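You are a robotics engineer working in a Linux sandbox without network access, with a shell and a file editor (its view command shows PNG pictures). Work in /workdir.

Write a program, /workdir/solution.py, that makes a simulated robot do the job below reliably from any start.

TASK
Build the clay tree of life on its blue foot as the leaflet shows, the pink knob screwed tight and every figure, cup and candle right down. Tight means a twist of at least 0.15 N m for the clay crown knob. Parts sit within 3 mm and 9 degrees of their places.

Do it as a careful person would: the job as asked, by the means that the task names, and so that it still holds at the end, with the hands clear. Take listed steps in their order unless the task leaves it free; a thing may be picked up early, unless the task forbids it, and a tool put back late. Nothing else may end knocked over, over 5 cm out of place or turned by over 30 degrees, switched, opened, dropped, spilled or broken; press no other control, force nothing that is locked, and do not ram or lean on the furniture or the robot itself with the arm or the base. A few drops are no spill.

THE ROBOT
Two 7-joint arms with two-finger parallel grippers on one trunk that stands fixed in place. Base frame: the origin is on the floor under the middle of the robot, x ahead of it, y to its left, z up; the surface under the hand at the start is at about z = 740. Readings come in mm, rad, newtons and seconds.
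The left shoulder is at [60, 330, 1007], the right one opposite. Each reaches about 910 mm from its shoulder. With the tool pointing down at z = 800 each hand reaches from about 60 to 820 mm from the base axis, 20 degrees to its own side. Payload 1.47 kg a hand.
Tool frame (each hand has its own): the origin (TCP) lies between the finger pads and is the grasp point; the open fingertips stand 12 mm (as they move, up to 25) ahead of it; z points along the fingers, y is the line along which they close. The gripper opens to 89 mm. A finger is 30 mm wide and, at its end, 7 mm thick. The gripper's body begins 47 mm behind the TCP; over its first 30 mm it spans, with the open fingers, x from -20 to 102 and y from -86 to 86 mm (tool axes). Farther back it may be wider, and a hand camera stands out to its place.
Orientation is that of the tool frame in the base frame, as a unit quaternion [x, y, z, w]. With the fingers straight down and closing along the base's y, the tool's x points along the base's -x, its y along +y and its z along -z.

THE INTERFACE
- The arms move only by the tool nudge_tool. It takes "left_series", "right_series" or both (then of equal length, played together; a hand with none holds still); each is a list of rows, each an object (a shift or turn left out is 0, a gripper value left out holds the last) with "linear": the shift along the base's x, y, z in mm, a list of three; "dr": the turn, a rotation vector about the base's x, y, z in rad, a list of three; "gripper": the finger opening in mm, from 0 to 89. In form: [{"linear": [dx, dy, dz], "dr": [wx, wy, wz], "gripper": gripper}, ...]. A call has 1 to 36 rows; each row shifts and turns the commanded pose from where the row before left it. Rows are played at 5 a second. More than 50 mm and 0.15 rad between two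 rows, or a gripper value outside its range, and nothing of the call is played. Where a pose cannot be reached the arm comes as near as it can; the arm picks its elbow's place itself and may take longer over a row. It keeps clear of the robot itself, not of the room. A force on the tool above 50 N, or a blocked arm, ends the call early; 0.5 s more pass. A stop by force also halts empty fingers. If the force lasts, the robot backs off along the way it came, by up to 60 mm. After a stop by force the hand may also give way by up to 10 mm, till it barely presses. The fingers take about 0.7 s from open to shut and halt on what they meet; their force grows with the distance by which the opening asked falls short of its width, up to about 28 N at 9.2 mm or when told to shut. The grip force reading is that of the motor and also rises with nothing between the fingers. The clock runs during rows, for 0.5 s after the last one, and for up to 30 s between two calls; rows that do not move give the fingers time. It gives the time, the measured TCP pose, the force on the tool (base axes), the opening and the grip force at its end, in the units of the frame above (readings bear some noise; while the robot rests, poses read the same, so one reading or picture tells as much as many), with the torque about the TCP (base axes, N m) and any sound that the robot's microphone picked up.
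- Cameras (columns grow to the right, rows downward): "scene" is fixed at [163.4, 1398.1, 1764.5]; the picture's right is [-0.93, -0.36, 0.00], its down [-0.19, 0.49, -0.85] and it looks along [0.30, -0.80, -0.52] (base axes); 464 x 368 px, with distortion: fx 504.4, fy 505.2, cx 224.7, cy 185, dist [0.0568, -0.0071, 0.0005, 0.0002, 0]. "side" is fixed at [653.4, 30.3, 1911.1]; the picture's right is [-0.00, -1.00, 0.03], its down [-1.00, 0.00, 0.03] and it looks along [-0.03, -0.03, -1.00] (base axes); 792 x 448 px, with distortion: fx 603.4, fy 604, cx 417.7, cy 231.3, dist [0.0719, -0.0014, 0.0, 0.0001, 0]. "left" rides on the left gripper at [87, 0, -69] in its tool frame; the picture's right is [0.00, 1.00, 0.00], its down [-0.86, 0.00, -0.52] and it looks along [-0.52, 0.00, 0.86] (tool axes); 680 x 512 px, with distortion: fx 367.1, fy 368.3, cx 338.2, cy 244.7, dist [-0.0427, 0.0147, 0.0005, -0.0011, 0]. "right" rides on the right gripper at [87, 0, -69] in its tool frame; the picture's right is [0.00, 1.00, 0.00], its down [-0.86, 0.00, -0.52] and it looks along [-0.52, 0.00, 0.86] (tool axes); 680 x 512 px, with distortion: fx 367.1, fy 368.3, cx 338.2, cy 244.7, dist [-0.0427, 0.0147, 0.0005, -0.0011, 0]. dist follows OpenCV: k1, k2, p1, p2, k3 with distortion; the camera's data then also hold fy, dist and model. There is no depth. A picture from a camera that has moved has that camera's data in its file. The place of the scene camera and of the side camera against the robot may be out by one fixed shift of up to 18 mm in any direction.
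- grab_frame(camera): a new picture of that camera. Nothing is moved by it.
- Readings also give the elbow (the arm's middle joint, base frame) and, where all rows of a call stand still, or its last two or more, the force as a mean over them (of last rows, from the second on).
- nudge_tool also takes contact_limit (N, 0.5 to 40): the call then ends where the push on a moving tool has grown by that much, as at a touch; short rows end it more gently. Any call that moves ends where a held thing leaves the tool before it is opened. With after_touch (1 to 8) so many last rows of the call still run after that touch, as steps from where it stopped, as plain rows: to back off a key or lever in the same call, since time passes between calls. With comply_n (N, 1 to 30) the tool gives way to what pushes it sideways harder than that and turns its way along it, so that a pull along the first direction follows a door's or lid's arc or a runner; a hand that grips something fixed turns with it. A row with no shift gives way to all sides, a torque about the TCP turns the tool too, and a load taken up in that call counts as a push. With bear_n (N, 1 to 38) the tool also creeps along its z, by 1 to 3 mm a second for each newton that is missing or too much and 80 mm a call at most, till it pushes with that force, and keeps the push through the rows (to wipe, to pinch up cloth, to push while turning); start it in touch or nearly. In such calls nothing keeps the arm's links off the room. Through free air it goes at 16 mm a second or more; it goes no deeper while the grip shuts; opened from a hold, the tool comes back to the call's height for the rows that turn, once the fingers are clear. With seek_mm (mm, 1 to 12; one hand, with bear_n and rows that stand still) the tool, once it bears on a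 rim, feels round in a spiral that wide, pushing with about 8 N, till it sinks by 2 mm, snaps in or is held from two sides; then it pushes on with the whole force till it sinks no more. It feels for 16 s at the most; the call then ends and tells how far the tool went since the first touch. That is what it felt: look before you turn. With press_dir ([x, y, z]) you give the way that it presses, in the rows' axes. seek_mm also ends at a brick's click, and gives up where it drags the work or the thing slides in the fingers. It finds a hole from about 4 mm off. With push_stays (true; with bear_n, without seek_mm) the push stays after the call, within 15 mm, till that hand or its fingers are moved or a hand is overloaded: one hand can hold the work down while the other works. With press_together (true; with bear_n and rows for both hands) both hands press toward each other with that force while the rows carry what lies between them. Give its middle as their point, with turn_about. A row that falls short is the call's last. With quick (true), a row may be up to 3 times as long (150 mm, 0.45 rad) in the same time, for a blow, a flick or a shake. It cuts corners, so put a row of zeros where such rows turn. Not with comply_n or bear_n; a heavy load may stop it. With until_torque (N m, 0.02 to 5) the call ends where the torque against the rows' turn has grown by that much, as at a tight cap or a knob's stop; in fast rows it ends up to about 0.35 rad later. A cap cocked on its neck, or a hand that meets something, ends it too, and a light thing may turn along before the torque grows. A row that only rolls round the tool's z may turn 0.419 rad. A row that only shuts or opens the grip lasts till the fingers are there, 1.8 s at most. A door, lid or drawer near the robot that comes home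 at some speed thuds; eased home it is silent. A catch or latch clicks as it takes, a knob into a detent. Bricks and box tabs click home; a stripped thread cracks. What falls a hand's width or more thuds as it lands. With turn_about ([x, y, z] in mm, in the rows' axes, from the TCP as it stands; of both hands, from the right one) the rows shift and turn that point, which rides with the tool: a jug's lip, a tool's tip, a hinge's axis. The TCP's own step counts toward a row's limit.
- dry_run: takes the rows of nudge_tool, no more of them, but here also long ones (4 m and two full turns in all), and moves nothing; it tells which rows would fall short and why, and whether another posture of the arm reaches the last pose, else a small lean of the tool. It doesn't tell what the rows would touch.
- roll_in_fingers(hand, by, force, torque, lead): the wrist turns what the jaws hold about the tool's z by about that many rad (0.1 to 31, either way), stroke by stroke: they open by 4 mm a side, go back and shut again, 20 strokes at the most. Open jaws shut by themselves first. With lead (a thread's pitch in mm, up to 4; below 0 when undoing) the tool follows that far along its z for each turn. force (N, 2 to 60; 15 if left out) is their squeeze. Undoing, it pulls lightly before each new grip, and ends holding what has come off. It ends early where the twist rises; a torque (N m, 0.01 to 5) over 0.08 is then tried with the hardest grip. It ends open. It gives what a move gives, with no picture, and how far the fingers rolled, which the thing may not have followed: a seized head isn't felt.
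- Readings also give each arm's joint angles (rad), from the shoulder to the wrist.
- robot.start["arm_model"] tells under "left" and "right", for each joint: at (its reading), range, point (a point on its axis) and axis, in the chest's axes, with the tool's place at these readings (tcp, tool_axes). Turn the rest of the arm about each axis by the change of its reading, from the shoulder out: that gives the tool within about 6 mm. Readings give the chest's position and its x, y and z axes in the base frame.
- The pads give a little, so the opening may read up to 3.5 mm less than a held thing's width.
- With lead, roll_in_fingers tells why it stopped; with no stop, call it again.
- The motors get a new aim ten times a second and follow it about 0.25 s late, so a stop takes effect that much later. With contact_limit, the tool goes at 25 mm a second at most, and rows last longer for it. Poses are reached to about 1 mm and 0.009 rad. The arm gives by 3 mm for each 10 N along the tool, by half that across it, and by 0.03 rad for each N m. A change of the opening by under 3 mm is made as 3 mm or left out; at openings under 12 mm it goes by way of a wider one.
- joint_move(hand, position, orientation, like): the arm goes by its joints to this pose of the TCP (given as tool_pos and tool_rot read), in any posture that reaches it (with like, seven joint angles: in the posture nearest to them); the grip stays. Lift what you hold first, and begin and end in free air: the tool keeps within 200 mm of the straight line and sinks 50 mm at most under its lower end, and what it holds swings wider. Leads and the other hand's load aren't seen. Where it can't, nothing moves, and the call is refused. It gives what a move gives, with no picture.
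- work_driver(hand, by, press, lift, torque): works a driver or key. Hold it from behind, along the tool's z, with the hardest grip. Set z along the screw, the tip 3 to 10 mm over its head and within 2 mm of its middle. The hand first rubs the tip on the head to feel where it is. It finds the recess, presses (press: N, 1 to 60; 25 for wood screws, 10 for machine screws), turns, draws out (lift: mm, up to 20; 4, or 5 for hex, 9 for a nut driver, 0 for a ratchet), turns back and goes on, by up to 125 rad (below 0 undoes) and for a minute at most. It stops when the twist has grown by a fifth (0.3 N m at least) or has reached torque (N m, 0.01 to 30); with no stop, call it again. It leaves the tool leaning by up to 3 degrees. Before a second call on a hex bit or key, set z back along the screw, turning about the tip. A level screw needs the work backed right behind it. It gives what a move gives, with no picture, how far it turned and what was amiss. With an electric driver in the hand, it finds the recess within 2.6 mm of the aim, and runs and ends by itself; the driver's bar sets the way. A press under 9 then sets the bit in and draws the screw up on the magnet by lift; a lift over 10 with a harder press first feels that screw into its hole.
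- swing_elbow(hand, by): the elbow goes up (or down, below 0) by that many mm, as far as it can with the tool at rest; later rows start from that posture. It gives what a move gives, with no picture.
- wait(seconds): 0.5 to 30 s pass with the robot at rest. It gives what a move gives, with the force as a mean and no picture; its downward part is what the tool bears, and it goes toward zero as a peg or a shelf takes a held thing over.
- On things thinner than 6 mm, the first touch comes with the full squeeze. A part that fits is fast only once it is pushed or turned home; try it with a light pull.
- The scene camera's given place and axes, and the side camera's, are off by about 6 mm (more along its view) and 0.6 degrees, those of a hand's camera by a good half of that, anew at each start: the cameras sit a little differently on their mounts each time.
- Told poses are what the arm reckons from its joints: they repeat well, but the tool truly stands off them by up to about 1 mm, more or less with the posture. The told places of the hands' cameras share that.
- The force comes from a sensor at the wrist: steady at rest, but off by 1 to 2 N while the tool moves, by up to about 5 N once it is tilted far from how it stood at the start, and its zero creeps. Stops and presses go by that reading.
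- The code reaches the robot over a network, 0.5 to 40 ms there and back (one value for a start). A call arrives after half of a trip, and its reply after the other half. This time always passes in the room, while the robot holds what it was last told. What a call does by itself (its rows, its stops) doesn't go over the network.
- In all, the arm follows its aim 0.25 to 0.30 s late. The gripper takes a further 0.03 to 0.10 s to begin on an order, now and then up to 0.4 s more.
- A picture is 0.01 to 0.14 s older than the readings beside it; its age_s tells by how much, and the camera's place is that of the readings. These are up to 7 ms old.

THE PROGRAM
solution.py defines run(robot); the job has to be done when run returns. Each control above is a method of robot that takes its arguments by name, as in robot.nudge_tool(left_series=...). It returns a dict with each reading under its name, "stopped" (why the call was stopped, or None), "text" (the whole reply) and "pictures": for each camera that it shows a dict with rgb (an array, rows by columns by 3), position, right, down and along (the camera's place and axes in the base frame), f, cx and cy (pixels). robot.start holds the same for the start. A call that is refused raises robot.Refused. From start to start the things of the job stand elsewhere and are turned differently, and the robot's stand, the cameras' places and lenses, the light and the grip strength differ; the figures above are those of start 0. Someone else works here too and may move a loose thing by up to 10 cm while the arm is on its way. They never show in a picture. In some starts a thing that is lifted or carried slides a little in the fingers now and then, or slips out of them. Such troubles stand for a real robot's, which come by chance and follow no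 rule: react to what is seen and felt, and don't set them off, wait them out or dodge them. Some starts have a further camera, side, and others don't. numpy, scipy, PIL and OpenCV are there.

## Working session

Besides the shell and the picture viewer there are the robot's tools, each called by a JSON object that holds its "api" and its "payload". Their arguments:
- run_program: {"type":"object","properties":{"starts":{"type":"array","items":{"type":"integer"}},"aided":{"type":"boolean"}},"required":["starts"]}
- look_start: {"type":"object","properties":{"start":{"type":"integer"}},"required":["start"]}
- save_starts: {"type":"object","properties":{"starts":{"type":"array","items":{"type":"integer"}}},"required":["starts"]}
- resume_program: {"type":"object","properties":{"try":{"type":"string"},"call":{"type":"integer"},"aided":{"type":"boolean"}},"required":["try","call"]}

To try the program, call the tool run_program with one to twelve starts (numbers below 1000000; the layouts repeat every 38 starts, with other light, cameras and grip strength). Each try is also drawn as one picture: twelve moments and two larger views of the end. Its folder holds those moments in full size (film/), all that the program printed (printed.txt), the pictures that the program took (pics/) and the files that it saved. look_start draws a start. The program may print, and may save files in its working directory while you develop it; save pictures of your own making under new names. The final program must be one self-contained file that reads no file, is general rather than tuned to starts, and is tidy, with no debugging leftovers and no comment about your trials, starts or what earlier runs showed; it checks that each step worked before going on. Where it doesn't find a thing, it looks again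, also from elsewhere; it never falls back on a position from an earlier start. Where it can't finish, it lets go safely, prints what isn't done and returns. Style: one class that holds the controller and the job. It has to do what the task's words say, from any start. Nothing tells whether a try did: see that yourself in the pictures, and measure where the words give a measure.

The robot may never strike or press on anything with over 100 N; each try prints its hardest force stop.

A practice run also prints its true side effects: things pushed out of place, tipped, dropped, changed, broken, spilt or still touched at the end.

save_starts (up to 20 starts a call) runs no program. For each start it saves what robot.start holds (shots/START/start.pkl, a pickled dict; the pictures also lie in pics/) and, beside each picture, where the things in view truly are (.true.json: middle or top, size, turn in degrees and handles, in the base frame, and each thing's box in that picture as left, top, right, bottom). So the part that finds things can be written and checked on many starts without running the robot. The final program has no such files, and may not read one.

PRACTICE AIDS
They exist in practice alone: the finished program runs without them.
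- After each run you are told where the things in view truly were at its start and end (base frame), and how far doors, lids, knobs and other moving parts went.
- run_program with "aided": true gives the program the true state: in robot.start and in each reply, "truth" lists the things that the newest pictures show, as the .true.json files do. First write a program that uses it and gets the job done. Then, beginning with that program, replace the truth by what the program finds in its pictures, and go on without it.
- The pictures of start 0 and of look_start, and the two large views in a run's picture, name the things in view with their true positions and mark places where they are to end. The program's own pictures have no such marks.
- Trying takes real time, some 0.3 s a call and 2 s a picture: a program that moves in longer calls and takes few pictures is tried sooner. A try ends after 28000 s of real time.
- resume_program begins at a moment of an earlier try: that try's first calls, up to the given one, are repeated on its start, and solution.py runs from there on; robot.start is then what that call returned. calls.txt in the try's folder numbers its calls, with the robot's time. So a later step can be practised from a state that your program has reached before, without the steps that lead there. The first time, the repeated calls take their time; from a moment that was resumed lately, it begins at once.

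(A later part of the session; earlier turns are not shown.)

```bash
cd /workdir && cat src/h_job.py
```

```text
# ---------------------------------------------------------------- the robot at work

class Trouble(Exception):
    """A step that did not work and may be tried again."""


def other(hand):
    return HANDS[1 - HANDS.index(hand)]


def among(thing, things):
    return any(thing is each for each in things)


class TreeBuilder:
    """Drives both arms and builds the tree."""

    def __init__(self, robot):
        self.robot = robot
        self.now = robot.start
        self.arms = {hand: arm_model(robot.start, hand) for hand in HANDS}
        self.aims = {hand: Record(pose=self.tool(hand), count=1) for hand in HANDS}
        self.mounts = {hand: np.eye(4) for hand in HANDS}
        self.gains = {}
        self.table = Record(height=740.0, corners=None, backdrop=None)
        self.things = []
        self.tree = {}
        self.held = {}
        self.shunned = {hand: [] for hand in HANDS}
        self.tight = False
        self.foot_lost = False
        self.doubted = np.eye(4)
        self.last_seen = np.array([500.0, 0, 0])
        self.searched = collections.Counter()

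    # -- readings

    def ask(self, name, **arguments):
        try:
            return getattr(self.robot, name)(**arguments)
        except self.robot.Refused as refusal:
            raise Trouble(f"{name} was refused: {refusal}") from refusal

    def call(self, name, **arguments):
        self.now = self.ask(name, **arguments)
        return self.now["stopped"]

    def tool(self, hand):
        return pose(self.now[f"{hand}_tool_pos"], Rotation.from_quat(self.now[f"{hand}_tool_rot"]).as_matrix())

    def angles(self, hand):
        return np.array(self.now[f"{hand}_joint angles"])

    def width(self, hand):
        return float(np.clip(self.now[f"{hand}_width"], 0, 89))

    def force(self, hand):
        return np.array(self.now[f"{hand}_wrist_force"])

    def side(self, hand):
        return np.sign(self.arms[hand].shoulder[1])

    # -- moving

    def rows(self, hand, poses):
        return [{"linear": (b[:3, 3] - a[:3, 3]).tolist(), "dr": rotation_between(a, b).tolist()}
                for a, b in zip([self.aims[hand].pose, *poses], poses)]

    def play(self, hand, poses, **options):
        """Moves the hand through the poses, one row each, and keeps track of the commanded pose."""
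        aim, rows = self.aims[hand], self.rows(hand, poses)
        for first in range(0, len(rows), 36):
            if self.call("nudge_tool", **{f"{hand}_series": rows[first:first + 36]}, **options):
                break
        if self.now["stopped"] or "bear_n" in options or length(poses[-1], self.tool(hand)) > 12:
            self.reset_aim(hand)
        else:
            aim.count = min(aim.count + 1, 6)
            aim.pose = blend(poses[-1], self.tool(hand), 1 / aim.count * (np.linalg.norm(self.force(hand)) < 2))
        return self.now["stopped"]

    def reset_aim(self, hand):
        self.aims[hand] = Record(pose=self.tool(hand), count=1)

    def glide(self, hand, goal, stride=45.0, **options):
        if self.play(hand, eased([self.aims[hand].pose, goal], stride), **options):
            raise Trouble(f"the {hand} hand was stopped: {self.now['stopped']}")

    def jaws(self, hand, opening):
        if abs(opening - self.width(hand)) > 1.5:
            self.call("nudge_tool", **{f"{hand}_series": [{"gripper": float(opening)}]})

    def obstacles(self, hand=None, without=(), coming=()):
        """All things at rest, the points of those that are yet to come, and for a hand also the other arm."""
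        left_out = [*without, *(hold.thing for hold in self.held.values())]
        points = [apply(thing.pose, thing.kind.skin) for thing in self.things if not among(thing, left_out)]
        points += [self.table.backdrop, *coming]
        if hand:
            far = other(hand)
            limb = limb_points(self.arms[far], self.angles(far))[:, None] + 52 * spread_directions(24)
            points += [apply(self.tool(far), gripper_skin(round(self.width(far)))), limb.reshape(-1, 3)]
            if far in self.held:
                points.append(apply(self.tool(far) @ self.held[far].part, self.held[far].thing.kind.skin))
        return cloud(points, self.table.height)

    def room(self, hand, tool, obstacles, enough):
        """The gap round the hand and its load at this pose."""
        gap = clearance(gripper(round(self.width(hand))), tool, obstacles, enough)
        if hand in self.held:
            hold = self.held[hand]
            gap = min(gap, clearance(envelope(hold.thing.kind.name), tool @ hold.part, obstacles, enough))
        return gap

    def way_out(self, hand, tool, obstacles):
        """The pose in free air that the roomiest straight shift from this one leads to."""
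        least, best = min(self.room(hand, tool, obstacles, 22) - 0.5, 2), (np.inf, tool)
        for way in (Z, -tool[:3, 2], *spread_directions(90)[:30]):
            cost = 0.3 * (1 - way[2])
            for step in range(0, 220, 8):
                gap = self.room(hand, pose(step * way) @ tool, obstacles, 22)
                cost += tightness(gap) + 0.04
                if gap < least or cost > best[0]:
                    break
                if gap > 21:
                    best = (cost, pose(step * way) @ tool)
                    break
        return best[1]

    def routes(self, hand, goal):
        """Ways to the goal that keep clear of everything, the lowest first, as stretches with their strides."""
        arm, obstacles, start = self.arms[hand], self.obstacles(hand), self.aims[hand].pose
        final = posture(arm, goal)

        def free(tool):
            needed = (margin + 0.2 * length(tool, end) for margin, end in zip(margins, ends))
            return self.room(hand, tool, obstacles, 22) >= min(20, *needed)

        for hemmed_in in (False, True) if final is not None else ():
            ends = [self.way_out(hand, end, obstacles) if hemmed_in else end for end in (start, goal)]
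            margins = [self.room(hand, end, obstacles, 22) - 2 for end in ends]
            top = max(end[2, 3] for end in ends)
            for rise, pull in [(None, 0), *itertools.product((0, 35, 70, 110, 160, 220, 290), (0, 110))]:
                above = [end if rise is None else
                         shift(*pull * unit((arm.shoulder - end[:3, 3])[:2]), top + rise - end[2, 3]) @ end
                         for end in ends]
                postures = [solve(arm, above[0], self.angles(hand)), posture(arm, above[1])]
                middles = [swung(arm, self.angles(hand), final, *above)]
                if rise is not None and all(each is not None for each in postures):
                    middles.append([above[0], *jointly(arm, *postures)[1:-1], above[1]])
                for middle in middles:
                    parts = [between(start, ends[0]), between(ends[0], above[0]), middle,
                             between(above[1], ends[1]), between(ends[1], goal)]
                    if all(map(free, sum(parts[1:4], []))) and self.follows(hand, sum(parts, []), obstacles):
                        yield [each for each in zip(parts, (12, 47, 47, 47, 12)) if len(each[0]) > 1]

    def follows(self, hand, tools, obstacles):
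        arm, angles = self.arms[hand], self.angles(hand)
        for tool in tools:
            angles = solve(arm, tool, angles)
            if angles is None or limb_clearance(arm, angles, obstacles) < 10:
                return False
        return True

    def in_reach(self, hand, tools):
        tools = tools[::-1][::len(tools) // 36 + 1][::-1]
        return "short" not in self.ask("dry_run", **{f"{hand}_series": self.rows(hand, tools)})["text"]

    def travel(self, hand, goal, may_unwind=True, **options):
        for route in itertools.islice(self.routes(hand, goal), 4):
            if not route or self.in_reach(hand, [tool for stretch, _ in route for tool in stretch[1:]]):
                break
        else:
            if not may_unwind:
                raise Trouble(f"no free way for the {hand} hand")
            self.unwind(hand)
            return self.travel(hand, goal, False, **options)
        tools = [tool for stretch, stride in route for tool in eased(stretch, stride)]
        if tools and (self.play(hand, tools, **options) or length(self.tool(hand), goal) > 12):
            raise Trouble(f"the {hand} hand fell short: {self.now['stopped']}")

    def parking(self, hand):
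        return shift(330, 520 * self.side(hand), self.table.height + 300) @ DOWN

    def park(self, hand):
        if length(self.tool(hand), self.parking(hand)) > 10:
            self.travel(hand, self.parking(hand))
        if self.twisted(hand):
            self.unwind(hand)

    def twisted(self, hand):
        plain = posture(self.arms[hand], self.tool(hand))
        return plain is None or np.abs(plain - self.angles(hand))[:3].max() > 0.8

    def unwind(self, hand):
        """Rises into free air and goes by the joints to the parking place, in the arm's plain posture."""
        arm, goal = self.arms[hand], self.parking(hand)
        if length(self.tool(hand), goal) > 10:
            start = self.way_out(hand, self.aims[hand].pose, self.obstacles(hand))
            rise = max(self.table.height + 340 - start[2, 3], 0)
            self.glide(hand, start, 12)
            self.glide(hand, shift(z=min(rise, 90)) @ start, 20)
            self.glide(hand, shift(*0.4 * rise * unit((arm.shoulder - start[:3, 3])[:2]), rise) @ start)
        self.call("joint_move", hand=hand, position=goal[:3, 3].tolist(), like=posture(arm, goal).tolist(),
                  orientation=Rotation.from_matrix(goal[:3, :3]).as_quat().tolist())
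        self.reset_aim(hand)

    # -- looking

    def look(self, hand):
        self.call("wait", seconds=0.5)
        picture = self.ask("grab_frame", camera=hand)["pictures"][hand]
        if hand not in self.gains:
            self.gains[hand] = wood_gain(np.float32(picture["rgb"]))
        bodies = finger_bodies(self.tool(hand), self.width(hand))
        return make_view(picture, camera_pose(picture) @ self.mounts[hand], self.gains[hand], bodies)

    def look_at(self, hand, points, span, earlier=(), blockers=()):
        """A view of the points from a free place, and from a side that the earlier views don't have."""
        arm, obstacles, middle = self.arms[hand], self.obstacles(hand), np.mean(points, 0)
        tools = np.array([eye_pose(middle, azimuth, tilt, span * far) for azimuth in range(0, 360, 20)
                          for tilt in (-20, 0, 20, 40, 60, 80) for far in (1, 1.35, 2)])
        lenses = tools[:, :3, :3] @ LENS + tools[:, :3, 3]
        spans = np.linalg.norm(lenses - middle, axis=1)
        costs = 0.5 * strain(arm, tools) + 2 * spans / span + [length(tool, self.tool(hand)) / 700 for tool in tools]
        for view in earlier:
            costs += 5 * np.maximum((lenses - middle) @ unit(view.pose[:3, 3] - middle) / spans, 0.3) ** 2

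        def usable(index):
            angles = posture(arm, tools[index])
            return (angles is not None and abs(angles[6]) < 2.7 and in_sight(lenses[index], points, blockers)
                    and clearance(gripper(89), tools[index], obstacles, 25) > 24
                    and limb_clearance(arm, angles, obstacles) > 30)

        for index in itertools.islice(filter(usable, np.argsort(costs)[:np.isfinite(costs).sum()]), 0, 12, 5):
            with contextlib.suppress(Trouble):
                self.travel(hand, tools[index])
                self.jaws(hand, 89)
                return [self.look(hand)]
        return []

    def remount(self, hand, views, things, reaches):
        change, rise = calibrate(views, things, reaches)
        self.mounts[hand] = self.mounts[hand] @ change
        for view in views:
            view.pose = view.pose @ change
            view.hidden = silhouette(view, view.fingers, 3)
        return rise

    def scan(self, hand):
        """Views of this hand's half of the table, with its camera's colours and mount set right."""
        views, back = [], turn(Z, 180) @ DOWN
        self.glide(other(hand), shift(380, -480 * self.side(hand), 1060) @ back)
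        for x, y in ((340, 480), (590, 480), (590, 270), (590, 60), (340, 60), (340, 270)):
            self.glide(hand, shift(x, y * self.side(hand), 1050) @ back)
            views.append(self.look(hand))
        self.jaws(hand, 35)
        views.append(self.look(hand))
        self.jaws(hand, 89)
        gain = np.median([wood_gain(view.rgb) for view in views], 0)
        self.gains[hand] = self.gains[hand] * gain
        for view in views:
            develop(view, view.rgb * gain)
        self.remount(hand, views[-2:], [], (22, 14, 8, 4, 3, 2, 2))
        for view in views[:-2]:
            view.pose = view.pose @ self.mounts[hand]
            view.hidden = silhouette(view, view.fingers, 3)
        return views

    def survey(self):
        """Looks over the table with both hands and finds all things."""
        views = {hand: self.scan(hand) for hand in HANDS}
        every = views["left"] + views["right"]
        self.table.corners = table_outline(every, self.table.height)
        self.table.backdrop = backdrop(self.table)
        marks = detect(every, self.table, {"foot": 1, "rack": 2, "wide bough": 1, "narrow bough": 1})
        self.table.height += np.mean([self.remount(hand, views[hand], marks, (4, 3, 2, 2)) for hand in HANDS])
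        self.things = detect(every, self.table, self.missing())
        for hand in HANDS:
            self.park(hand)

    def missing(self):
        counts = {name: sort.count - sum(thing.kind is sort for thing in self.things) for name, sort in KINDS.items()}
        return {name: count for name, count in counts.items() if count > 0}

    def loose(self, sort=None):
        busy = [*self.tree.values(), *(hold.thing for hold in self.held.values())]
        return [thing for thing in self.things if sort in (None, thing.kind) and not among(thing, busy)]

    def forget(self, thing):
        self.last_seen = centre_of(thing)
        self.things = [each for each in self.things if each is not thing]

    def bodies(self, without=(), near=None):
        """The solids of the things at rest, or only of those near a point."""
        left_out = [*without, *(hold.thing for hold in self.held.values())]
        return bodies_of(thing for thing in self.things if not among(thing, left_out) and
                         (near is None or np.linalg.norm(centre_of(thing) - near) < thing.kind.size + 150))

    def ready(self, hand):
        """Gets the other arm out of the way, and this one out of a twisted posture."""
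        self.park(other(hand))
        if self.twisted(hand):
            self.park(hand)

    def look_round(self, point, span, hand=None, blockers=()):
        """Views of a point from two sides, by the hand on its side unless another is named."""
        hand = hand or HANDS[int(point[1] < 0)]
        self.ready(hand)
        views = self.look_at(hand, [point], span, blockers=blockers)
< truncated lines 312-553 >
...4, 3, 2))
        if key == "foot" and found.area < 2500:
            return found
        if key == "foot" and found.edges < 0.3:
            self.foot_lost = True
            raise Trouble("the foot is no longer where it was")
        self.relocate(key, found.pose if found.edges > 0.3 else start)
        return found

    def load_bodies(self, hand):
        hold = self.held[hand]
        return [(hold.thing.kind.solids, self.tool(hand) @ hold.part)]

    def witness(self, hand, own):
        """A view of the held part through the other hand's camera."""
        hold, tool = self.held[hand], self.tool(hand)
        body = [(gripper(round(self.width(hand))).solids, tool)]
        points = apply(tool @ hold.part, [(0, 0, -hold.thing.kind.stem), (0, 0, 3)])
        views = self.look_at(other(hand), points, 190, [own], body + self.bodies())
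        for view in views:
            view.fingers = view.fingers + body
        return views

    def line_up(self, hand, key, careful):
        """Brings the held part just over its seat; returns its use there."""
        entry, thing, views = SEATS[key].entry, self.held[hand].thing, []
        for close in (False, True):
            use = self.aim_held(hand, self.seat_site(key, thing, self.obstacles()))
            if close:
                self.approach(hand, use, shift(z=entry + 8) @ use.tool, contact_limit=5)
            else:
                goals = [shift(z=entry + height) @ use.tool for height in (45, 35, 25, 12)]
                reached = [goal for goal in goals if posture(self.arms[hand], shift(z=6) @ goal) is not None]
                self.approach(hand, use, (reached + goals[-1:])[0])
            seen = [self.look(hand)]
            sure = self.measure_hold(hand, seen)
            if close and (careful or not sure):
                seen += self.witness(hand, seen[0])
                self.measure_hold(hand, seen)
            careful |= not sure
            for view in seen:
                view.fingers = view.fingers + self.load_bodies(hand)
            views += seen
            self.track(SEATS[key].carrier, views)
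        self.park(other(hand))
        site = self.seat_site(key, thing, self.obstacles())
        site.penalties = np.array([0 if length(place, use.place) < 40 else np.inf for place in site.places])
        return self.aim_held(hand, site)

    def lower(self, hand, goal, entry, lowest):
        """Lowers the held part step by step, giving way sideways, till it bears.

        Returns its height over the goal then, or None if nothing bears it."""
        height, offset = entry + 3, np.zeros(2)
        self.glide(hand, shift(z=height) @ goal, 6)
        free = self.force(hand)
        while height > lowest:
            height -= 2 if height > entry - 22 else np.clip(height - 4, 2, 12)
            self.glide(hand, shift(*offset, height) @ goal, 6)
            push = self.force(hand) - free
            if push[2] > 2.5 and (push[2] > 7 or height < 2 or np.linalg.norm(push[:2]) < 0.25 * push[2]):
                return self.tool(hand)[2, 3] - goal[2, 3]
            if np.linalg.norm(push[:2]) > 0.7:
                offset = np.clip(offset + np.clip(push[:2] / 2.5, -1, 1), -5, 5)
        return None

    def release(self, hand, opening):
        hold = self.held.pop(hand)
        hold.thing.pose = self.tool(hand) @ hold.part
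        self.jaws(hand, opening)
        self.glide(hand, pose(HOVER * way_in(self.tool(hand))) @ self.aims[hand].pose, 10)
        return hold.thing

    def aim_low(self, hand, places):
        """The best use of the present hold at these poses, or as little over them as the fingers allow."""
        for lift in (0, 2, 4, 7, 12):
            site = site_of(self.held[hand].thing.kind, shift(z=lift) @ np.array(places), 30, self.obstacles())
            with contextlib.suppress(Trouble):
                return self.aim_held(hand, site), lift
        raise Trouble(f"the {site.kind.name} can't be laid down as it is held")

    def lay_aside(self, hand, places):
        """Lays the held part down in one of these poses."""
        use, lift = self.aim_low(hand, places)
        self.approach(hand, use, shift(z=35) @ use.tool)
        self.measure_hold(hand, [self.look(hand)])
        use, lift = self.aim_low(hand, [shift(z=-lift) @ use.place])
        entry = 2 + self.held[hand].thing.kind.stem * (use.place[2, 2] > 0.99)
        self.travel(hand, shift(z=entry + 10) @ use.tool, contact_limit=5)
        self.lower(hand, use.tool, entry, -6 - lift)
        self.release(hand, use.opening)

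    def let_down(self, hand, spot, yaw):
        """Lowers the hand at the spot till it or its load touches, and lets go there."""
        hold, attitude = self.held[hand], turn(Z, yaw) @ pose(axes=self.tool(hand)[:3, :3])
        corners = np.concatenate([gripper(round(hold.width)).outermost, apply(hold.part, hold.thing.kind.corners)])
        goal = shift(*spot, self.table.height - apply(attitude, corners)[:, 2].min()) @ attitude
        self.travel(hand, shift(z=30) @ goal)
        self.play(hand, eased([self.aims[hand].pose, shift(z=-15) @ goal], 3), contact_limit=3)
        self.release(hand, min(hold.width + 20, 89))

    def put_away(self, hand, neatly=True):
        """Puts the held part back, or else on a bare place: lying well if that can be, or just as it is held."""
        hold, bare = self.held[hand], self.free_spots(self.obstacles())
        good = [rest for spot in bare for rest in rests(hold.thing, spot, self.table.height)]
        ways = [(self.lay_aside, [hold.origin]), (self.lay_aside, good)] * neatly
        ways += [(self.let_down, spot, yaw) for yaw in (0, 60, -60, 120, -120) for spot in bare]
        for method, *arguments in ways:
            with contextlib.suppress(Trouble):
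                if self.holding(hand):
                    method(hand, *arguments)

    def insert(self, hand, key):
        """Sets the held part into its seat and lets go."""
        entry, slack = SEATS[key].entry, SCREW_TRAVEL * (key == "knob")
        for attempt, nudge in enumerate([(0, 0), (0, 0), (2, 0), (-2, 0), (0, 2), (0, -2)]):
            use = self.line_up(hand, key, attempt > 0 or SEATS[key].kind.name == "bird")
            left = self.lower(hand, shift(*nudge) @ use.tool, entry, -9)
            if left is not None and left < 3 + slack:
                break
            self.glide(hand, shift(z=use.tool[2, 3] + entry + 10 - self.tool(hand)[2, 3]) @ self.aims[hand].pose, 8)
            if left is None:
                self.held[hand].part = self.held[hand].expected = self.held[hand].taken
        else:
            raise Trouble(f"the {key} does not go in")
        if key == "knob" and use.grip.axial:
            self.spin(hand, 12)
        thing = self.release(hand, use.opening)
        thing.pose = shift(z=slack / 2) @ use.place
        self.measure_seated(thing, key, [self.look(hand)])
        if key not in self.tree:
            self.measure_seated(thing, key, self.look_round(centre_of(thing), 190 + thing.kind.size / 2, hand))

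    def fit_seated(self, thing, key, views):
        self.track(SEATS[key].carrier, views)
        others = self.bodies([thing], centre_of(thing))
        return fit(thing.kind, thing.pose, views, (0.7, 0.7, 3, 1, 1, 8), others, (12, 8, 6, 4, 3, 2))

    def measure_seated(self, thing, key, views):
        """Measures a part at its seat, and counts it to the tree if it sits right there."""
        if not views:
            raise Trouble(f"no view of the {key}")
        found = self.fit_seated(thing, key, views)
        thing.pose = found.pose
        if found.edges > 0.4 and self.in_place(thing, key):
            self.tree[key] = thing
        return found

    # -- the knob

    def spin(self, hand, radians):
        """Rolls the knob along its thread; tells whether it has begun to bind."""
        stopped = self.call("roll_in_fingers", hand=hand, by=radians, force=20, torque=0.06,
                            lead=PITCH * np.sign(radians))
        self.reset_aim(hand)
        return bool(stopped)

    def straddle_knob(self, hand, grip):
        """Measures the knob and centres the open fingers on it, with the wrist at the middle of its range."""
        knob, arm, start = self.tree["knob"], self.arms[hand], self.aims[hand].pose
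        view = self.look(hand)
        knob.pose = fit(knob.kind, knob.pose, [view], (0.4, 0.4, 5, 0.1, 0.1, 0.1), reaches=(25, 15, 8, 4, 2)).pose
        centred = pose(apply(knob.pose, grip.tool[:3, 3])) @ aligning(start[:3, 2], -Z) @ pose(axes=start[:3, :3])
        back = -np.degrees(self.angles(hand)[6]) * np.sign(arm.axes[6] @ arm.tool[:3, 2])
        self.play(hand, eased([start @ turn(Z, back * k / 8) for k in range(9)], 47))
        self.glide(hand, centred @ turn(Z, back), 5, contact_limit=6)
        return knob.pose[2, 3] - self.seat_pose("knob")[2, 3]

    def tighten(self):
        """Spins the knob down till it binds, then twists it tight while pressing the foot onto the table."""
        knob = self.tree["knob"]
        site = site_of(knob.kind, [knob.pose], 0, self.obstacles(without=[knob]), askew=np.inf)
        choosers = self.choosers(site, grips("knob"))
        plan = cheapest(choosers, choosers, 30)
        if not plan:
            raise Trouble("the knob can't be gripped from above")
        hand, use, binds = plan.hand, plan.pick, False
        self.ready(hand)
        self.jaws(hand, use.opening)
        self.approach(hand, use, shift(z=HOVER) @ use.tool)
        for _ in range(8):
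            height = self.straddle_knob(hand, use.grip)
            if binds and height < 1.2:
                break
            if binds:
                self.spin(hand, -4)
            binds = self.spin(hand, 15)
        else:
            raise Trouble("the knob does not run down its thread")
        self.jaws(hand, 0)
        start = self.aims[hand].pose
        self.play(hand, [start] * 5, bear_n=10)
        stopped = self.play(hand, [self.aims[hand].pose @ turn(Z, 1.5 * k) for k in range(1, 73)],
                            bear_n=10, until_torque=TWIST)
        self.jaws(hand, use.opening)
        self.glide(hand, shift(z=HOVER) @ self.aims[hand].pose, 10)
        self.track("narrow bough", [self.look(hand)])
        self.tight = bool(stopped) and "torque" in stopped

    # -- the job

    def install(self, key):
        """Makes one move toward filling this seat."""
        obstacle = self.in_the_way(key)
        thing, own, hand = obstacle or self.choose(key)
        self.examine(hand, thing)
        if self.in_place(thing, key):
            self.tree[key] = thing
            return
        plan = self.plan(thing, own)
        if not plan or obstacle and plan.rest is None:
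            raise Trouble(f"the {thing.kind.name} can't be gripped where it lies")
        self.ready(plan.hand)
        if not self.pick(plan.hand, thing, plan.pick) or plan.rest is ANYWHERE:
            self.put_away(plan.hand, neatly=False)
        elif plan.rest is None:
            self.insert(plan.hand, key)
        else:
            self.lay_aside(plan.hand, [plan.rest])
        if self.held:
            raise Trouble(f"the {thing.kind.name} has not been set down")

    def recover(self, step):
        """Empties the hands, and finds again what has got lost."""
        for hand in list(self.held):
            self.put_away(hand)
            if self.holding(hand):
                raise Trouble(f"the {self.held[hand].thing.kind.name} can't be put down")
            if hand in self.held:
                self.forget(self.held.pop(hand).thing)
                self.last_seen = self.tool(hand)[:3, 3]
        if self.foot_lost:
            self.find_foot()
        if step in SEATS and SEATS[step].kind.name in self.missing() \
                and np.linalg.norm((self.last_seen - self.seat_pose(step)[:3, 3])[:2]) < 80:
            self.search_seat(step)
        self.search(self.last_seen)

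    def amiss(self, key, views):
        """Whether the views clearly show that a part of the tree is gone or out of place."""
        thing = self.tree[key]
        found = self.fit_seated(thing, key, views)
        if found.edges > 0.5:
            return found.area > 120 and not self.in_place(found, key, 8)
        return absent(thing, views, self.bodies([thing], centre_of(thing)))

    def inspect(self):
        """Looks the finished tree over; a part that is out of place from close by, too, counts as loose again."""
        for side in (90, -90):
            views = self.look_round(apply(self.tree["foot"].pose, (side, 0, 110)), 260)
            for key, thing in list(self.tree.items()):
                if thing.kind.stem and views and SEATS[key].carrier in self.tree and self.amiss(key, views):
                    close = self.look_round(centre_of(thing), 200, blockers=self.bodies([thing]))
                    if close and self.amiss(key, close):
                        del self.tree[key]

    def plant(self):
        """Takes the foot as the root of the tree, with its x along the row of boughs."""
        if "foot" in self.missing():
            raise Trouble("the foot is not to be seen")
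        foot = self.loose(KINDS["foot"])[0]
        yaw = heading(foot.pose[:3, 0])
        foot.pose = foot.pose @ turn(Z, 90 + wrap(yaw, 90) - yaw)
        self.tree["foot"] = foot

    def to_do(self):
        steps = [key for key in SEATS if key not in self.tree]
        later = [key for key in steps if list(SEATS).index(key) > list(SEATS).index("knob")]
        return steps if self.tight else steps[:len(steps) - len(later)] + [TIGHTENING] + later

    def advance(self, step):
        try:
            self.tighten() if step == TIGHTENING else self.install(step)
        except Trouble as trouble:
            print(f"{step}: {trouble}")
            for _ in range(3):
                with contextlib.suppress(Trouble):
                    return self.recover(step)

    def work(self):
        """Takes the steps in their order, each again and again till it has worked."""
        tries = collections.Counter()
        while self.to_do() and tries[self.to_do()[0]] < 12:
            step = self.to_do()[0]
            tries[step] += 1
            self.advance(step)

    def build(self):
        """Does the whole job, draws the hands back and tells what is left undone."""
        try:
            self.survey()
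            self.search(np.r_[self.table.corners.mean(0), self.table.height])
            self.plant()
            self.work()
            if not self.to_do():
                self.inspect()
                self.work()
        except Trouble as trouble:
            print(f"Giving up: {trouble}")
        for hand in (*HANDS, *HANDS):
            with contextlib.suppress(Trouble):
                if self.holding(hand):
                    self.put_away(hand)
                self.park(hand)
        print(f"Not done: {', '.join(self.to_do())}" if self.to_do() else "The tree is built.")


def run(robot):
    TreeBuilder(robot).build()
```

```bash
cd /workdir && sed -n 305,560p src/h_job.py
```

```text
            self.park(hand)

    def look_round(self, point, span, hand=None, blockers=()):
        """Views of a point from two sides, by the hand on its side unless another is named."""
        hand = hand or HANDS[int(point[1] < 0)]
        self.ready(hand)
        views = self.look_at(hand, [point], span, blockers=blockers)
        return views + self.look_at(hand, [point], span, views, blockers)

    def parts_missing(self):
        return bool(self.missing().keys() - {"rack", "leaflet"})

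    def search(self, near):
        """Looks for missing parts round this point and all over the table, the least searched places first."""
        low, high = self.table.corners.min(0), self.table.corners.max(0)
        grid = itertools.product(low[0] + np.array([130, 380]), np.linspace(low[1] + 160, high[1] - 160, 5))
        here = tuple(30 * np.round(near[:2] / 30))
        for spot in sorted([here, *grid], key=lambda spot: (self.searched[spot], np.hypot(*np.subtract(spot, here)))):
            if not self.parts_missing():
                return
            self.searched[spot] += 1
            views = self.look_round(np.r_[spot, self.table.height], 320)
            self.things += detect(views, self.table, self.missing(), self.things)

    def search_seat(self, key):
        """Looks whether a missing part has got into this seat, or part of the way."""
        sort, place = SEATS[key].kind, self.seat_pose(key)
        views = self.look_round(apply(place, sort.centre), 220 + sort.size)
        places = [shift(z=height) @ place @ turn(Z, yaw) for height in np.arange(0, SEATS[key].entry + 2, 4)
                  for yaw in range(0, sort.period or 1, 10)]
        if views:
            best = places[agreement(sort, places, views)[0].argmax()]
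            found = fit(sort, best, views, (2, 2, 3, 5, 5, 10), self.bodies(), (9, 6, 4, 3, 2))
            if found.edges > 0.5 and found.colour > 0.2 and not any(overlap(found, each) for each in self.things):
                self.things.append(found)

    def find_foot(self):
        """Finds the foot again, with all that it carries."""
        foot = self.tree["foot"]
        views = self.look_round(centre_of(foot), 380)
        for found in detect(views, self.table, {"foot": 1}):
            yaw = heading(found.pose[:3, 0]) - heading(foot.pose[:3, 0])
            self.relocate("foot", found.pose @ turn(Z, wrap(yaw, 90) - yaw))
            self.foot_lost = False

    def examine(self, hand, thing):
        """Measures a loose part from close by, and checks that its neighbours are still where they were."""
        middle, known = centre_of(thing), len(self.things)
        span = 170 + 0.8 * thing.kind.size
        views = self.look_round(middle + 5 * Z, span, hand, self.bodies([thing])) or self.look_round(middle, span)
        if not views:
            raise Trouble(f"no view of the {thing.kind.name}")
        for each in self.loose():
            near = np.linalg.norm(centre_of(each) - middle) < 130 + each.kind.size
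            if near and each is not thing and each.kind.name in PINCHES \
                    and absent(each, views, self.bodies([each], centre_of(each))):
                self.forget(each)
        found = remeasure(thing, views, self.table, [each for each in self.things if each is not thing])
        if found:
            thing.pose = found.pose
        else:
            self.forget(thing)
        if self.missing():
            self.things += detect(views, self.table, self.missing(), self.things)
        if not found:
            raise Trouble(f"the {thing.kind.name} is no longer where it was")
        if len(self.things) < known:
            raise Trouble(f"something near the {thing.kind.name} has been moved")

    # -- planning

    def seat_pose(self, key):
        carrier = SEATS[key].carrier
        return (self.tree[carrier].pose if carrier in self.tree else self.seat_pose(carrier)) @ SEATS[key].place

    def in_place(self, thing, key, degrees=4.5):
        """Whether the part is right down in this seat and faces the right way."""
        place = self.seat_pose(key)
        slack = SCREW_TRAVEL * (key == "knob" and not self.tight)
        offset = thing.pose[:3, 3] - place[:3, 3]
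        return (thing.kind is SEATS[key].kind and np.linalg.norm(offset[:2]) < 3 and -2.5 < offset[2] < 2.5 + slack
                and difference(thing.kind, place, thing.pose) < degrees)

    def lift_of(self, thing):
        """How far a part has to rise to be free: from a hole, or from the rod."""
        x, y, z = apply(inverse(self.tree["foot"].pose), thing.pose[:3, 3])
        return max(30, (ROD_TOP + 12 - z) * (np.hypot(x, y) < 8))

    def seat_site(self, key, thing, obstacles):
        """A figure that lies on its side may first be stood in its socket facing any way."""
        any_way = thing.kind.name in ("bird", "sun") and thing.pose[2, 2] < 0.9
        return site_of(thing.kind, [self.seat_pose(key)], SEATS[key].entry + 12, obstacles, any_way,
                       3 * (key == "knob"))

    def choosers(self, site, options):
        hands = sorted(HANDS, key=lambda hand: -distance(self.tool(hand), self.parking(hand)))
        return {hand: chooser(self.arms[hand], site, options, self.shunned[hand]) for hand in hands}

    def free_spots(self, obstacles):
        """A few bare places on the table, handy for both arms and away from where the boughs go."""
        foot = self.tree["foot"].pose
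        taken = cKDTree(np.concatenate([obstacles.points, apply(foot, np.outer(np.arange(-170, 171, 20), X))])[:, :2])
        grid = level_grid(self.table.corners.min(0) + 70, self.table.corners.max(0) - 70)[::4, ::4].reshape(-1, 2)
        merit = np.minimum(taken.query(grid)[0], 75) - 0.12 * np.linalg.norm(grid - (470, foot[1, 3] / 2), axis=1)
        found = []
        for spot in grid[np.argsort(-merit)]:
            if len(found) < 3 and all(np.linalg.norm(spot - each) > 90 for each in found):
                found.append(spot)
        return found

    def plan(self, thing, key, limit=12.0, detours=True):
        """The best move of a part toward its seat: straight there, or to a place from where it is easier."""
        sort, earlier = thing.kind, list(SEATS)[:list(SEATS).index(key)]
        coming = [apply(self.seat_pose(each), SEATS[each].kind.skin) for each in earlier if each not in self.tree]
        now, then = self.obstacles(without=[thing]), self.obstacles(without=[thing], coming=coming)
        usual, rise = grips(sort.name), self.lift_of(thing)
        target = self.choosers(self.seat_site(key, thing, then), usual)
        best = cheapest(self.choosers(site_of(sort, [thing.pose], rise, then), usual), target, limit)
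        if clearance(envelope(sort.name), thing.pose, cloud(coming), 6) < 6:
            best = None
        if not detours or best and best.cost < 6:
            return best
        start, extra = site_of(sort, [thing.pose], rise, now), makeshift_grips(sort, thing.pose)
        sources = self.choosers(start, usual), self.choosers(only_first(start), extra)
        limit, begun = best.cost - 1.5 if best else 2 * limit, time.process_time()
        for rest in (rest for spot in self.free_spots(then) for rest in rests(thing, spot, self.table.height)):
            if time.process_time() - begun > (40 if best else 150):
                break
            site = site_of(sort, [rest], 30, then)
            middle = self.choosers(site, usual)
            second = cheapest(target, middle, limit)
            for source, stop in zip(sources, (middle, self.choosers(site, extra))) if second else ():
                first = cheapest(source, stop, 2 * (limit - second.cost))
                if first:
                    best, limit = Record(**{**vars(first), "rest": rest}), second.cost + first.cost / 2 - 0.3
        return best or min(filter(None, map(rescue, sources)), key=lambda plan: plan.cost, default=None)

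    def choose(self, key):
        """The loose part that is easiest to bring to this seat: with that seat and a hand."""
        things = self.loose(SEATS[key].kind)
        things = [thing for thing in things if distance(thing.pose, self.seat_pose(key)) < 25] or things
        if not things:
            raise Trouble(f"no {SEATS[key].kind.name} is to be seen")
        for detours in (False, True):
            best = None
            for thing in things:
                plan = self.plan(thing, key, best[1].cost - 0.3 if best and not detours else 12.0, detours)
                best = (thing, plan) if plan else best
                if best and detours:
                    break
            if best:
                return best[0], key, best[1].hand
        return things[0], key, None

    def in_the_way(self, key):
        """A loose part that blocks this seat, or that the wide bough would shut in: with its own seat and a hand."""
        ghost = cKDTree(apply(self.seat_pose(key), SEATS[key].kind.skin))
        for thing in self.loose():
            own = [name for name, seat in SEATS.items() if seat.kind is thing.kind and name not in self.tree]
            gap = ghost.query(apply(thing.pose, thing.kind.skin))[0].min()
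            if own and key not in own and gap < (100 if key == "wide bough" else 6):
                plan = self.plan(thing, own[-1])
                if plan and plan.rest is not None:
                    return thing, own[-1], plan.hand
        return None

    # -- taking and setting down

    def approach(self, hand, use, goal, **options):
        """Travels to a pose over the one to be used; if that fails, the use is shunned from then on."""
        try:
            self.travel(hand, goal, **options)
        except Trouble:
            self.shunned[hand] += [use.tool] * 2
            raise

    def pick(self, hand, thing, use):
        """Takes the part once a last look has shown it unmoved, and lifts it; tells whether it is held as planned."""
        way, rise = way_in(use.tool), self.lift_of(thing)
        hover = pose(HOVER * way) @ use.tool
        self.jaws(hand, use.opening)
        self.approach(hand, use, hover)
        if distance(thing.pose, self.doubted) > 2.5 \
                and shifted(thing, self.look(hand), self.bodies([thing], centre_of(thing))):
            self.doubted = thing.pose
            raise Trouble(f"the {thing.kind.name} has moved")
        try:
            self.glide(hand, pose(8 * way) @ use.tool, 5, contact_limit=6)
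            self.glide(hand, use.tool, 2.5, contact_limit=6)
            self.jaws(hand, 0)
            awry = not -7 < self.width(hand) - use.grip.width < 3
            if self.width(hand) < 3 or awry and not use.grip.makeshift:
                raise Trouble(f"the fingers did not close on the {thing.kind.name}")
        except Trouble:
            self.shunned[hand].append(use.tool)
            self.jaws(hand, use.opening)
            self.glide(hand, hover, 8)
            raise
        part = inverse(self.tool(hand)) @ use.place
        part[1, 3] = inverse(use.grip.tool)[1, 3]
        self.held[hand] = Record(thing=thing, part=part, taken=part, expected=part, width=self.width(hand),
                                 grip=use.grip, origin=use.place, lean=0.8 if abs(use.place[2, 2]) > 0.999 else 4)
        self.glide(hand, shift(z=rise) @ use.tool, 8)
        return not awry and self.width(hand) > self.held[hand].width - 4

    def holding(self, hand):
        return hand in self.held and self.width(hand) > min(self.held[hand].width - 1.5, 4)

    def measure_hold(self, hand, views):
        """Finds where the part sits in the fingers; tells whether that is clear and as expected."""
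        if not self.holding(hand):
            raise Trouble(f"the {self.held[hand].thing.kind.name} has slipped out of the fingers")
        hold, tool = self.held[hand], self.tool(hand)
        found = fit_held(hold.thing.kind, tool @ hold.expected, views, tool, hold.lean)
        clear, ends = found.edges > 0.33, [(0, 0, -found.kind.stem), found.kind.centre]
        hold.part = inverse(tool) @ found.pose if clear else hold.expected
        change = np.linalg.norm(apply(hold.part, ends) - apply(hold.expected, ends), axis=1).max()
        if found.edges > 0.42 and (len(views) > 1 or change > 5):
            hold.expected, hold.lean = hold.part, min(hold.lean, 2) if change < 5 else 4
        return clear and change < 2.5

    def aim_held(self, hand, site):
        """The best use of the present hold at the site."""
        hold = self.held[hand]
        grip = Record(**{**vars(hold.grip), "tool": inverse(hold.part)})
        use = chooser(self.arms[hand], site, [grip], self.shunned[hand]).best(0)
        if not use:
            raise Trouble(f"the {site.kind.name} can't be set down as it is held")
        return use

    def relocate(self, key, place):
        """Moves a part of the tree, and all that it carries."""
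        change = place @ inverse(self.tree[key].pose)
        self.tree[key].pose = place
        for rider in [name for name in self.tree if name != "foot" and SEATS[name].carrier == key]:
            self.relocate(rider, change @ self.tree[rider].pose)

    def track(self, key, views):
        """Measures a part of the tree anew, after the parts that carry it."""
        if key != "foot":
            self.track(SEATS[key].carrier, views)
        thing = self.tree[key]
        others = self.bodies([thing], centre_of(thing))
        freedom = (3, 3, 0.1, 0.02, 0.02, 1.5) if key == "foot" else (1, 1, 0.15, 0.3, 0.3, 1.5)
        start = thing.pose
        if key != "foot":
            start = self.seat_pose(key)
            start = start @ turn(Z, heading(start[:3, :3].T @ thing.pose[:3, 0]))
        found = fit(thing.kind, start, views, freedom, others, (9, 6, 4, 3, 2))
        if key == "foot" and found.area < 2500:
            return found
        if key == "foot" and found.edges < 0.3:
            self.foot_lost = True
            raise Trouble("the foot is no longer where it was")
        self.relocate(key, found.pose if found.edges > 0.3 else start)
        return found
```

```bash
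cd /workdir && cat src/g_grips.py; cat t29.py
```

```text
# ---------------------------------------------------------------- grips

def pinch(a, b, doubt, degrees=None):
    """Two points for the pads, how much less this grip is to be trusted, and the heading that it closes along."""
    way = unit(np.subtract(b, a)) if degrees is None else turn(Z, degrees)[:3, 0]
    return Record(points=np.array([a, b], float), doubt=doubt, way=way, width=round(np.subtract(b, a) @ way))


def across(height, width, doubt, x=0.0, degrees=0):
    return pinch(*apply(turn(Z, degrees), [(x, -width / 2, height), (x, width / 2, height)]), doubt)


PINCHES = {
    "marigold": [across(14, 33.4, 0, degrees=15), across(14, 34.6, 0.2), across(10, 32, 0.8, degrees=15)],
    "cup": [across(16.5, 24.8, 0), across(6.2, 35.6, 1.5)],
    "bird": [across(16.7, 21, 0),
             *(pinch((-19.6, 3.1 * side, 27.5), (20.6, 0, 29.2), 1.8, -14 * side) for side in (-1, 1))],
    "sun": [across(33, 11, 0), *(pinch((-28.4, y, 33), (28.4, y, 33), 0.5) for y in (-2.5, 2.5))],
    "long candle": [across(58, 13.7, 0), across(45, 13.7, 0.3)],
    "short candle": [across(39, 13.7, 0), across(30, 13.7, 0.3)],
    "short bead": [across(11, 42, 0)],
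    "tall bead": [across(22, 42, 0)],
    "knob": [across(26, 21.6, 0), across(9, 35.2, 0.3)],
    "wide bough": [across(12, 17.5, 0, 45), across(12, 17.5, 1, 62), across(12, 44.6, 0.5)],
    "narrow bough": [across(12, 44.6, 0), across(12, 17.6, 0.3, 42)],
}
# The directions, in a part's own axes, that may point up when it is laid aside.
RESTS = {"marigold": [(0.845, 0.226, 0.485), (0.961, 0.257, 0.105), (0.94, 0.25, -0.22)],
         "cup": [(0.755, 0, 0.656), (0.946, 0, -0.326)],
         "bird": [(0.22, 0.96, 0.17), (0.22, -0.96, 0.17)], "sun": [(0, 1, -0.06), (0, -1, -0.06)],
         "knob": [Z, (0.946, 0, -0.326)], "long candle": [Z, X], "short candle": [Z, X],
         "short bead": [Z, X], "tall bead": [Z, X]}
# Where on the pad the part is touched: how far from the fingertip, and how far from the pad's middle line.
OVERLAPS = [(4.5, 0), (7, 0), (10, 0), (15, 0), (15, -8), (15, 8),
            *((margin + 1.5, side * (15 - margin)) for margin in range(3, 12) for side in (-1, 1))]
HOVER = 45
ANYWHERE = "any bare place"


def site_of(sort, places, rise, obstacles, any_way=False, askew=0):
    """Where a part is taken or set down: the poses with their turns about its own axis, and the room round them.

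    Turns that change the part's look count only with any_way, and at a penalty; askew is the penalty
    for grips that don't lie along the part's axis."""
    turns = [degrees for degrees in range(0, 360, 15) if any_way or degrees % (sort.period or 15) == 0]
    return Record(kind=sort, rise=rise, obstacles=obstacles, askew=askew,
                  nearby=cropped(obstacles, places[0][:3, 3], 290),
                  places=np.array([place @ turn(Z, degrees) for place in places for degrees in turns]),
                  penalties=np.tile([2.5 * (degrees % (sort.period or 15) > 0) for degrees in turns], len(places)))


def only_first(site):
    return Record(**{**vars(site), "places": site.places[:1], "penalties": site.penalties[:1]})


@functools.cache
def grips(name):
    """The ways to hold a part: each with the tool's pose in the part's frame, the width and a cost."""
    sort, found = KINDS[name], []
    body = cloud([sort.skin])
    for each in PINCHES[name]:
        middle, x = each.points.mean(0), unit(np.cross(each.way, Z))
        line = pose(middle, np.column_stack([x, each.way, np.cross(x, each.way)]))
        flips = (0, 180) if sort.period == 360 or abs(middle[0]) > 0.1 else (0,)
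        for flip, tilt, (depth, aside) in itertools.product(flips, range(-150, 151, 10), OVERLAPS):
            tip = line @ turn(Z, flip) @ turn(Y, -tilt) @ DOWN @ shift(-aside, 0, depth)
            tool, touch = tip @ shift(z=-finger_reach(each.width)), apply(inverse(tip), each.points)
            hold = min(-touch[:, 2].max() - 1.5, 15 - np.abs(touch[:, 0]).max(), 8)
            if hold > 2.4 and clearance(gripper(each.width + 3), tool, body, 2) > 1.1:
                found.append(Record(tool=tool, width=each.width, axial=tilt == aside == 0, makeshift=False,
                                    cost=each.doubt + (8 - hold) ** 2 / 10 + (abs(aside) + abs(depth - 10)) / 40))
    return found


def squeeze(points, reach):
    """Where flat pads meet these points, given from the fingertips: the two spots, and how steep the part is there."""
    inside = [points[(np.abs(points[:, 0]) < 15 + more) & (points[:, 2] < more - 1)] for more in (0, 3)]
    if len(inside[0]) < 8 or inside[0][:, 2].min() < -reach:
        return None
    spots_, slope = [], 0
    for side in (-1, 1):
        most, beyond = ((side * each[:, 1]).max() for each in inside)
        spots_.append(inside[0][side * inside[0][:, 1] > most - 0.5].mean(0))
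        slope = max(slope, (beyond - most) / 3)
    return np.array(spots_), slope


def makeshift_grips(sort, place):
    """Further ways to hold a part just as it lies, found from its shape."""
    body, found = cloud([sort.skin]), []
    points, middle = apply(place, sort.skin), apply(place, sort.centre)
    lows = {max(points[:, 2].min() + 2.5, points[:, 2].max() - depth) for depth in (24, 16, 9)}
    for low, azimuth, tilt in itertools.product(lows, range(0, 360, 12), (-30, -15, 0, 15, 30, 50)):
        corner = low + 16 * abs(np.sin(np.radians(tilt)))
        for aside in np.arange(-sort.size - 10, sort.size + 10, 4):
            tip = shift(*middle[:2], corner) @ turn(Z, azimuth) @ shift(aside) @ turn(Y, -tilt) @ DOWN
            touch = squeeze(apply(inverse(tip), points), 60)
            if touch is None:
                continue
            (a, b), slope = touch
            width, askew = round(b[1] - a[1]), angle(b - a, Y)
            tool = inverse(place) @ tip @ shift(0, (a[1] + b[1]) / 2, -finger_reach(min(width, 89)))
            lever = abs(apply(inverse(tip), middle)[0] - (a[0] + b[0]) / 2)
            brink = max(5 - min(-a[2], -b[2], 15 - abs(a[0]), 15 - abs(b[0])), 0)
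            if 5 < width < 80 and askew < 28 and slope < 0.5 and clearance(gripper(width + 3), tool, body, 2) > 1:
                found.append(Record(tool=tool, width=width, axial=False, makeshift=True,
                                    cost=2 + (askew / 10) ** 2 + 8 * slope + lever / 20 + brink ** 2 / 6))
    return found


def tightness(gap):
    return (10 - np.minimum(gap, 10)) ** 2 / 35


def strain(arm, tools):
    """A quick cost of tool poses by their lean and reach; infinite for those that are out of the question."""
    tips, forth, front = tools[..., :3, 3], tools[..., :3, 2], tools[..., :3, 0]
    lean = np.degrees(np.arccos(np.clip(-forth[..., 2], -1, 1)))
    wrist = tips - 247 * forth - arm.shoulder
    reach = np.linalg.norm(wrist, axis=-1)
    outward = wrist[..., :2] / np.linalg.norm(wrist[..., :2], axis=-1, keepdims=True)
    inward = -((front[..., :2] * np.abs(forth[..., 2:]) + forth[..., :2] * front[..., 2:]) * outward).sum(-1)
    crossed = -np.sign(arm.shoulder[1]) * (tips[..., 1] - 100 * forth[..., 1])
    cost = ((lean / 50) ** 2 + (np.maximum(reach - 640, 0) / 50) ** 2 + (np.maximum(crossed - 120, 0) / 100) ** 2
            + 3 * np.maximum(inward - 0.6, 0) + 2 * np.maximum(-(forth[..., :2] * outward).sum(-1), 0))
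    return np.where((lean < 88) & (reach < 712) & (crossed < 290), cost, np.inf)


def way_in(tool):
    """The direction from which open fingers come to this pose: from above, in the plane of the pads."""
    return unit(Z - tool[:3, 1] * tool[2, 1])


def sweep(shape, tool, way, span, obstacles):
    """The least gap of a shape that is shifted from this pose along a line."""
    gap = 10
    for step in (0, 6, *np.linspace(14, span, int(span / 12))):
        gap = min(gap, clearance(shape, pose(step * way) @ tool, obstacles, 10))
        if gap < 1:
            break
    return gap


def screened(tool, obstacles):
    """Whether something stands between the camera and the fingers, at this pose or a little over it."""
    line = apply(tool, np.linspace(0.3 * LENS, LENS, 6))
    return cdist(obstacles.centres, np.concatenate([line + 20 * Z, line + 45 * Z])).min(initial=99) < 12


def access(arm, site, grip, column, penalty):
    """How the grip can be used on the part at one of the site's places, or None."""
    tool = site.places[column] @ grip.tool
    gap = sweep(gripper(grip.width), tool, Z, site.rise, site.nearby)
    if gap < 1:
        return None
    way, body = way_in(tool), apply(inverse(grip.tool), site.kind.skin)
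    sizes = (grip.width, max(grip.width, round(2 * np.abs(body[:, 1]).max())))
    uses = [(0, 0)]
    for opening in {min(89, size + slack) for size in sizes for slack in (7, 12)}:
        room = min(gap, sweep(gripper(opening), tool, way, HOVER, site.nearby))
        if room > uses[-1][0]:
            own = min(gaps(gripper(opening), body - step * way @ tool[:3, :3]).min() for step in range(0, HOVER, 7))
            uses = sorted(uses + [(min(room, own + 4) if own > 1.2 else 0, -opening)])
    gap, opening = uses[-1]
    if gap < 1:
        return None
    for stop in (tool, shift(z=max(site.rise, HOVER)) @ tool):
        angles = posture(arm, stop)
        if angles is None or abs(angles[6]) > 2.75 or limb_clearance(arm, angles, site.obstacles) < 12:
            return None
    penalty += max(0.3 - angles[5], 0) + 1.5 * screened(tool, site.nearby)
    return Record(cost=tightness(gap) + strain(arm, tool) + penalty, opening=-opening, gap=gap,
                  place=site.places[column], tool=tool, grip=grip)


def chooser(arm, site, options, shunned=()):
    """For each grip a lower bound of its cost at the site, and a function for its best use there.

    Tool poses near the shunned ones cost more."""
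    if not options:
        return Record(bounds=np.zeros(0), doubts=np.zeros(0))
    tools = site.places[None] @ np.array([grip.tool for grip in options])[:, None]
    penalties = np.add.outer([0 if grip.axial else site.askew for grip in options], site.penalties, dtype=float)
    for tool in shunned:
        alike = (tools[..., :3, :3] * tool[:3, :3]).sum((-1, -2)) > 2.87
        penalties += (np.linalg.norm(tools[..., :3, 3] - tool[:3, 3], axis=-1) < 20) * (0.4 + 1.6 * alike)
    bounds = strain(arm, tools) + penalties
    widths = np.array([grip.width for grip in options])
    for width in set(widths):
        rows = tools[widths == width]
        lowest = (rows[..., 2, :3] @ gripper(width).outermost.T).min(-1) + rows[..., 2, 3]
        gap = floor_gap(lowest - site.obstacles.floor)
        bounds[widths == width] += np.where(gap < 1, np.inf, tightness(gap))

    @functools.cache
    def best(row):
        found = None
        for column in np.argsort(bounds[row]):
            if not bounds[row, column] < (found.cost - 0.2 if found else np.inf):
                break
            use = access(arm, site, options[row], column, penalties[row, column])
            if use and (not found or use.cost < found.cost):
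                found = use
        return found

    return Record(bounds=bounds.min(1), best=best, doubts=np.array([grip.cost for grip in options]))


def transfer(source, target, limit):
    """The cheapest grip, under the limit, that both choosers can use."""
    found = None
    own = source.doubts
    bounds = own + source.bounds + target.bounds
    for row in np.argsort(bounds):
        if not bounds[row] < limit:
            break
        pick = source.best(row)
        place = pick and own[row] + pick.cost + target.bounds[row] < limit and target.best(row)
        if place and own[row] + pick.cost + place.cost < limit:
            found = Record(pick=pick, place=place, cost=own[row] + pick.cost + place.cost)
            limit = found.cost - 0.3
    return found


def cheapest(sources, targets, limit):
    """The cheapest transfer under the limit; a later hand has to be clearly better than the first."""
    best = None
    for hand in sources:
        found = transfer(sources[hand], targets[hand], best.cost - 0.8 if best else limit)
        if found:
            best = Record(**vars(found), hand=hand, rest=None)
    return best


def rescue(sources):
    """A plan that only gets a part out of an awkward place, or None."""
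    found = cheapest(sources, sources, 60)
    return found and Record(**{**vars(found), "rest": ANYWHERE})


def rests(thing, spot, height):
    """The poses in which a part may be laid aside at this spot."""
    sort = thing.kind
    attitudes_ = [turn(Z, yaw) @ aligning(up, Z) for up in RESTS.get(sort.name, [Z])
                  for yaw in range(0, 360 if up[2] < 1 else sort.period or 1, 30)]
    return [resting(sort, attitude, np.r_[spot, 0], Z, height + 2 * (sort.name == "bird")) for attitude in attitudes_]


# ---------------------------------------------------------------- the leaflet

ROD_TOP = 162.0
PITCH = 1.2
SCREW_TRAVEL = 6.0
TWIST = 0.26
TIGHTENING = "tightening of the knob"


def seat(name, carrier, place, entry=PEG):
    """Where a part sits on the part that carries it, and how far it slides down to get there."""
    return Record(kind=KINDS[name], carrier=carrier, place=place, entry=entry)


def on_rod(name, height):
    return seat(name, "foot", shift(z=height), ROD_TOP - height)


ENDS = {"left": turn(Z, 0), "right": turn(Z, 180)}
SEATS = {
    **{f"{row} {end} marigold": seat("marigold", "foot", shift(x, y, 36))
       for row, y in (("far", -39), ("near", 39)) for end, x in (("left", 39), ("right", -39))},
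    "short bead": on_rod("short bead", 36),
    "wide bough": on_rod("wide bough", 58),
    **{f"{end} bird": seat("bird", "wide bough", way @ shift(95, 0, 38) @ turn(Z, 180)) for end, way in ENDS.items()},
    "tall bead": on_rod("tall bead", 82),
    "narrow bough": on_rod("narrow bough", 126),
    "knob": on_rod("knob", 150),
    **{f"upper {end} cup": seat("cup", "narrow bough", way @ shift(57, 0, 48)) for end, way in ENDS.items()},
    **{f"lower {end} cup": seat("cup", "wide bough", way @ shift(145, 0, 50)) for end, way in ENDS.items()},
    "sun": seat("sun", "foot", shift(z=183.5)),
    **{f"{tier} {end} candle": seat(f"{size} candle", f"{tier} {end} cup", shift(z=9.5), 13.5)
       for tier, size in (("upper", "short"), ("lower", "long")) for end in ENDS},
}
from t28 import *
for run,n,key in (('024_start48',433,'right bird'),('024_start48',405,'right bird'),('023_start50',1019,'lower right candle'),('024_start45',376,'left bird'),('024_start45',387,'left bird'),('024_start49',435,'right bird')):
    b=offline(f'runs/{run}/state{n}.pkl')
    for h in HANDS: put(b,h,b.parking(h))
    for t in b.loose(SEATS[key].kind):
        t0=time.time(); p=b.plan(t,key); print(run,t.pose[:3,3],round(time.time()-t0),p and p.pick.grip.cost)
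b=offline('runs/024_start44/state60.pkl'); key='far left marigold'
for h in HANDS: put(b,h,b.parking(h))
t,_,h=b.choose(key); p=b.plan(t,key); q=lifted(b,t,p); goal=shift(z=SEATS[key].entry+45)@p.place.tool; ob=b.obstacles(p.hand)
print(len(list(itertools.islice(b.routes(p.hand,goal),4))),[round(b.room(p.hand,shift(z=z)@p.place.tool,ob,22)) for z in range(0,200,10)],posture(b.arms[p.hand],goal),q)
```

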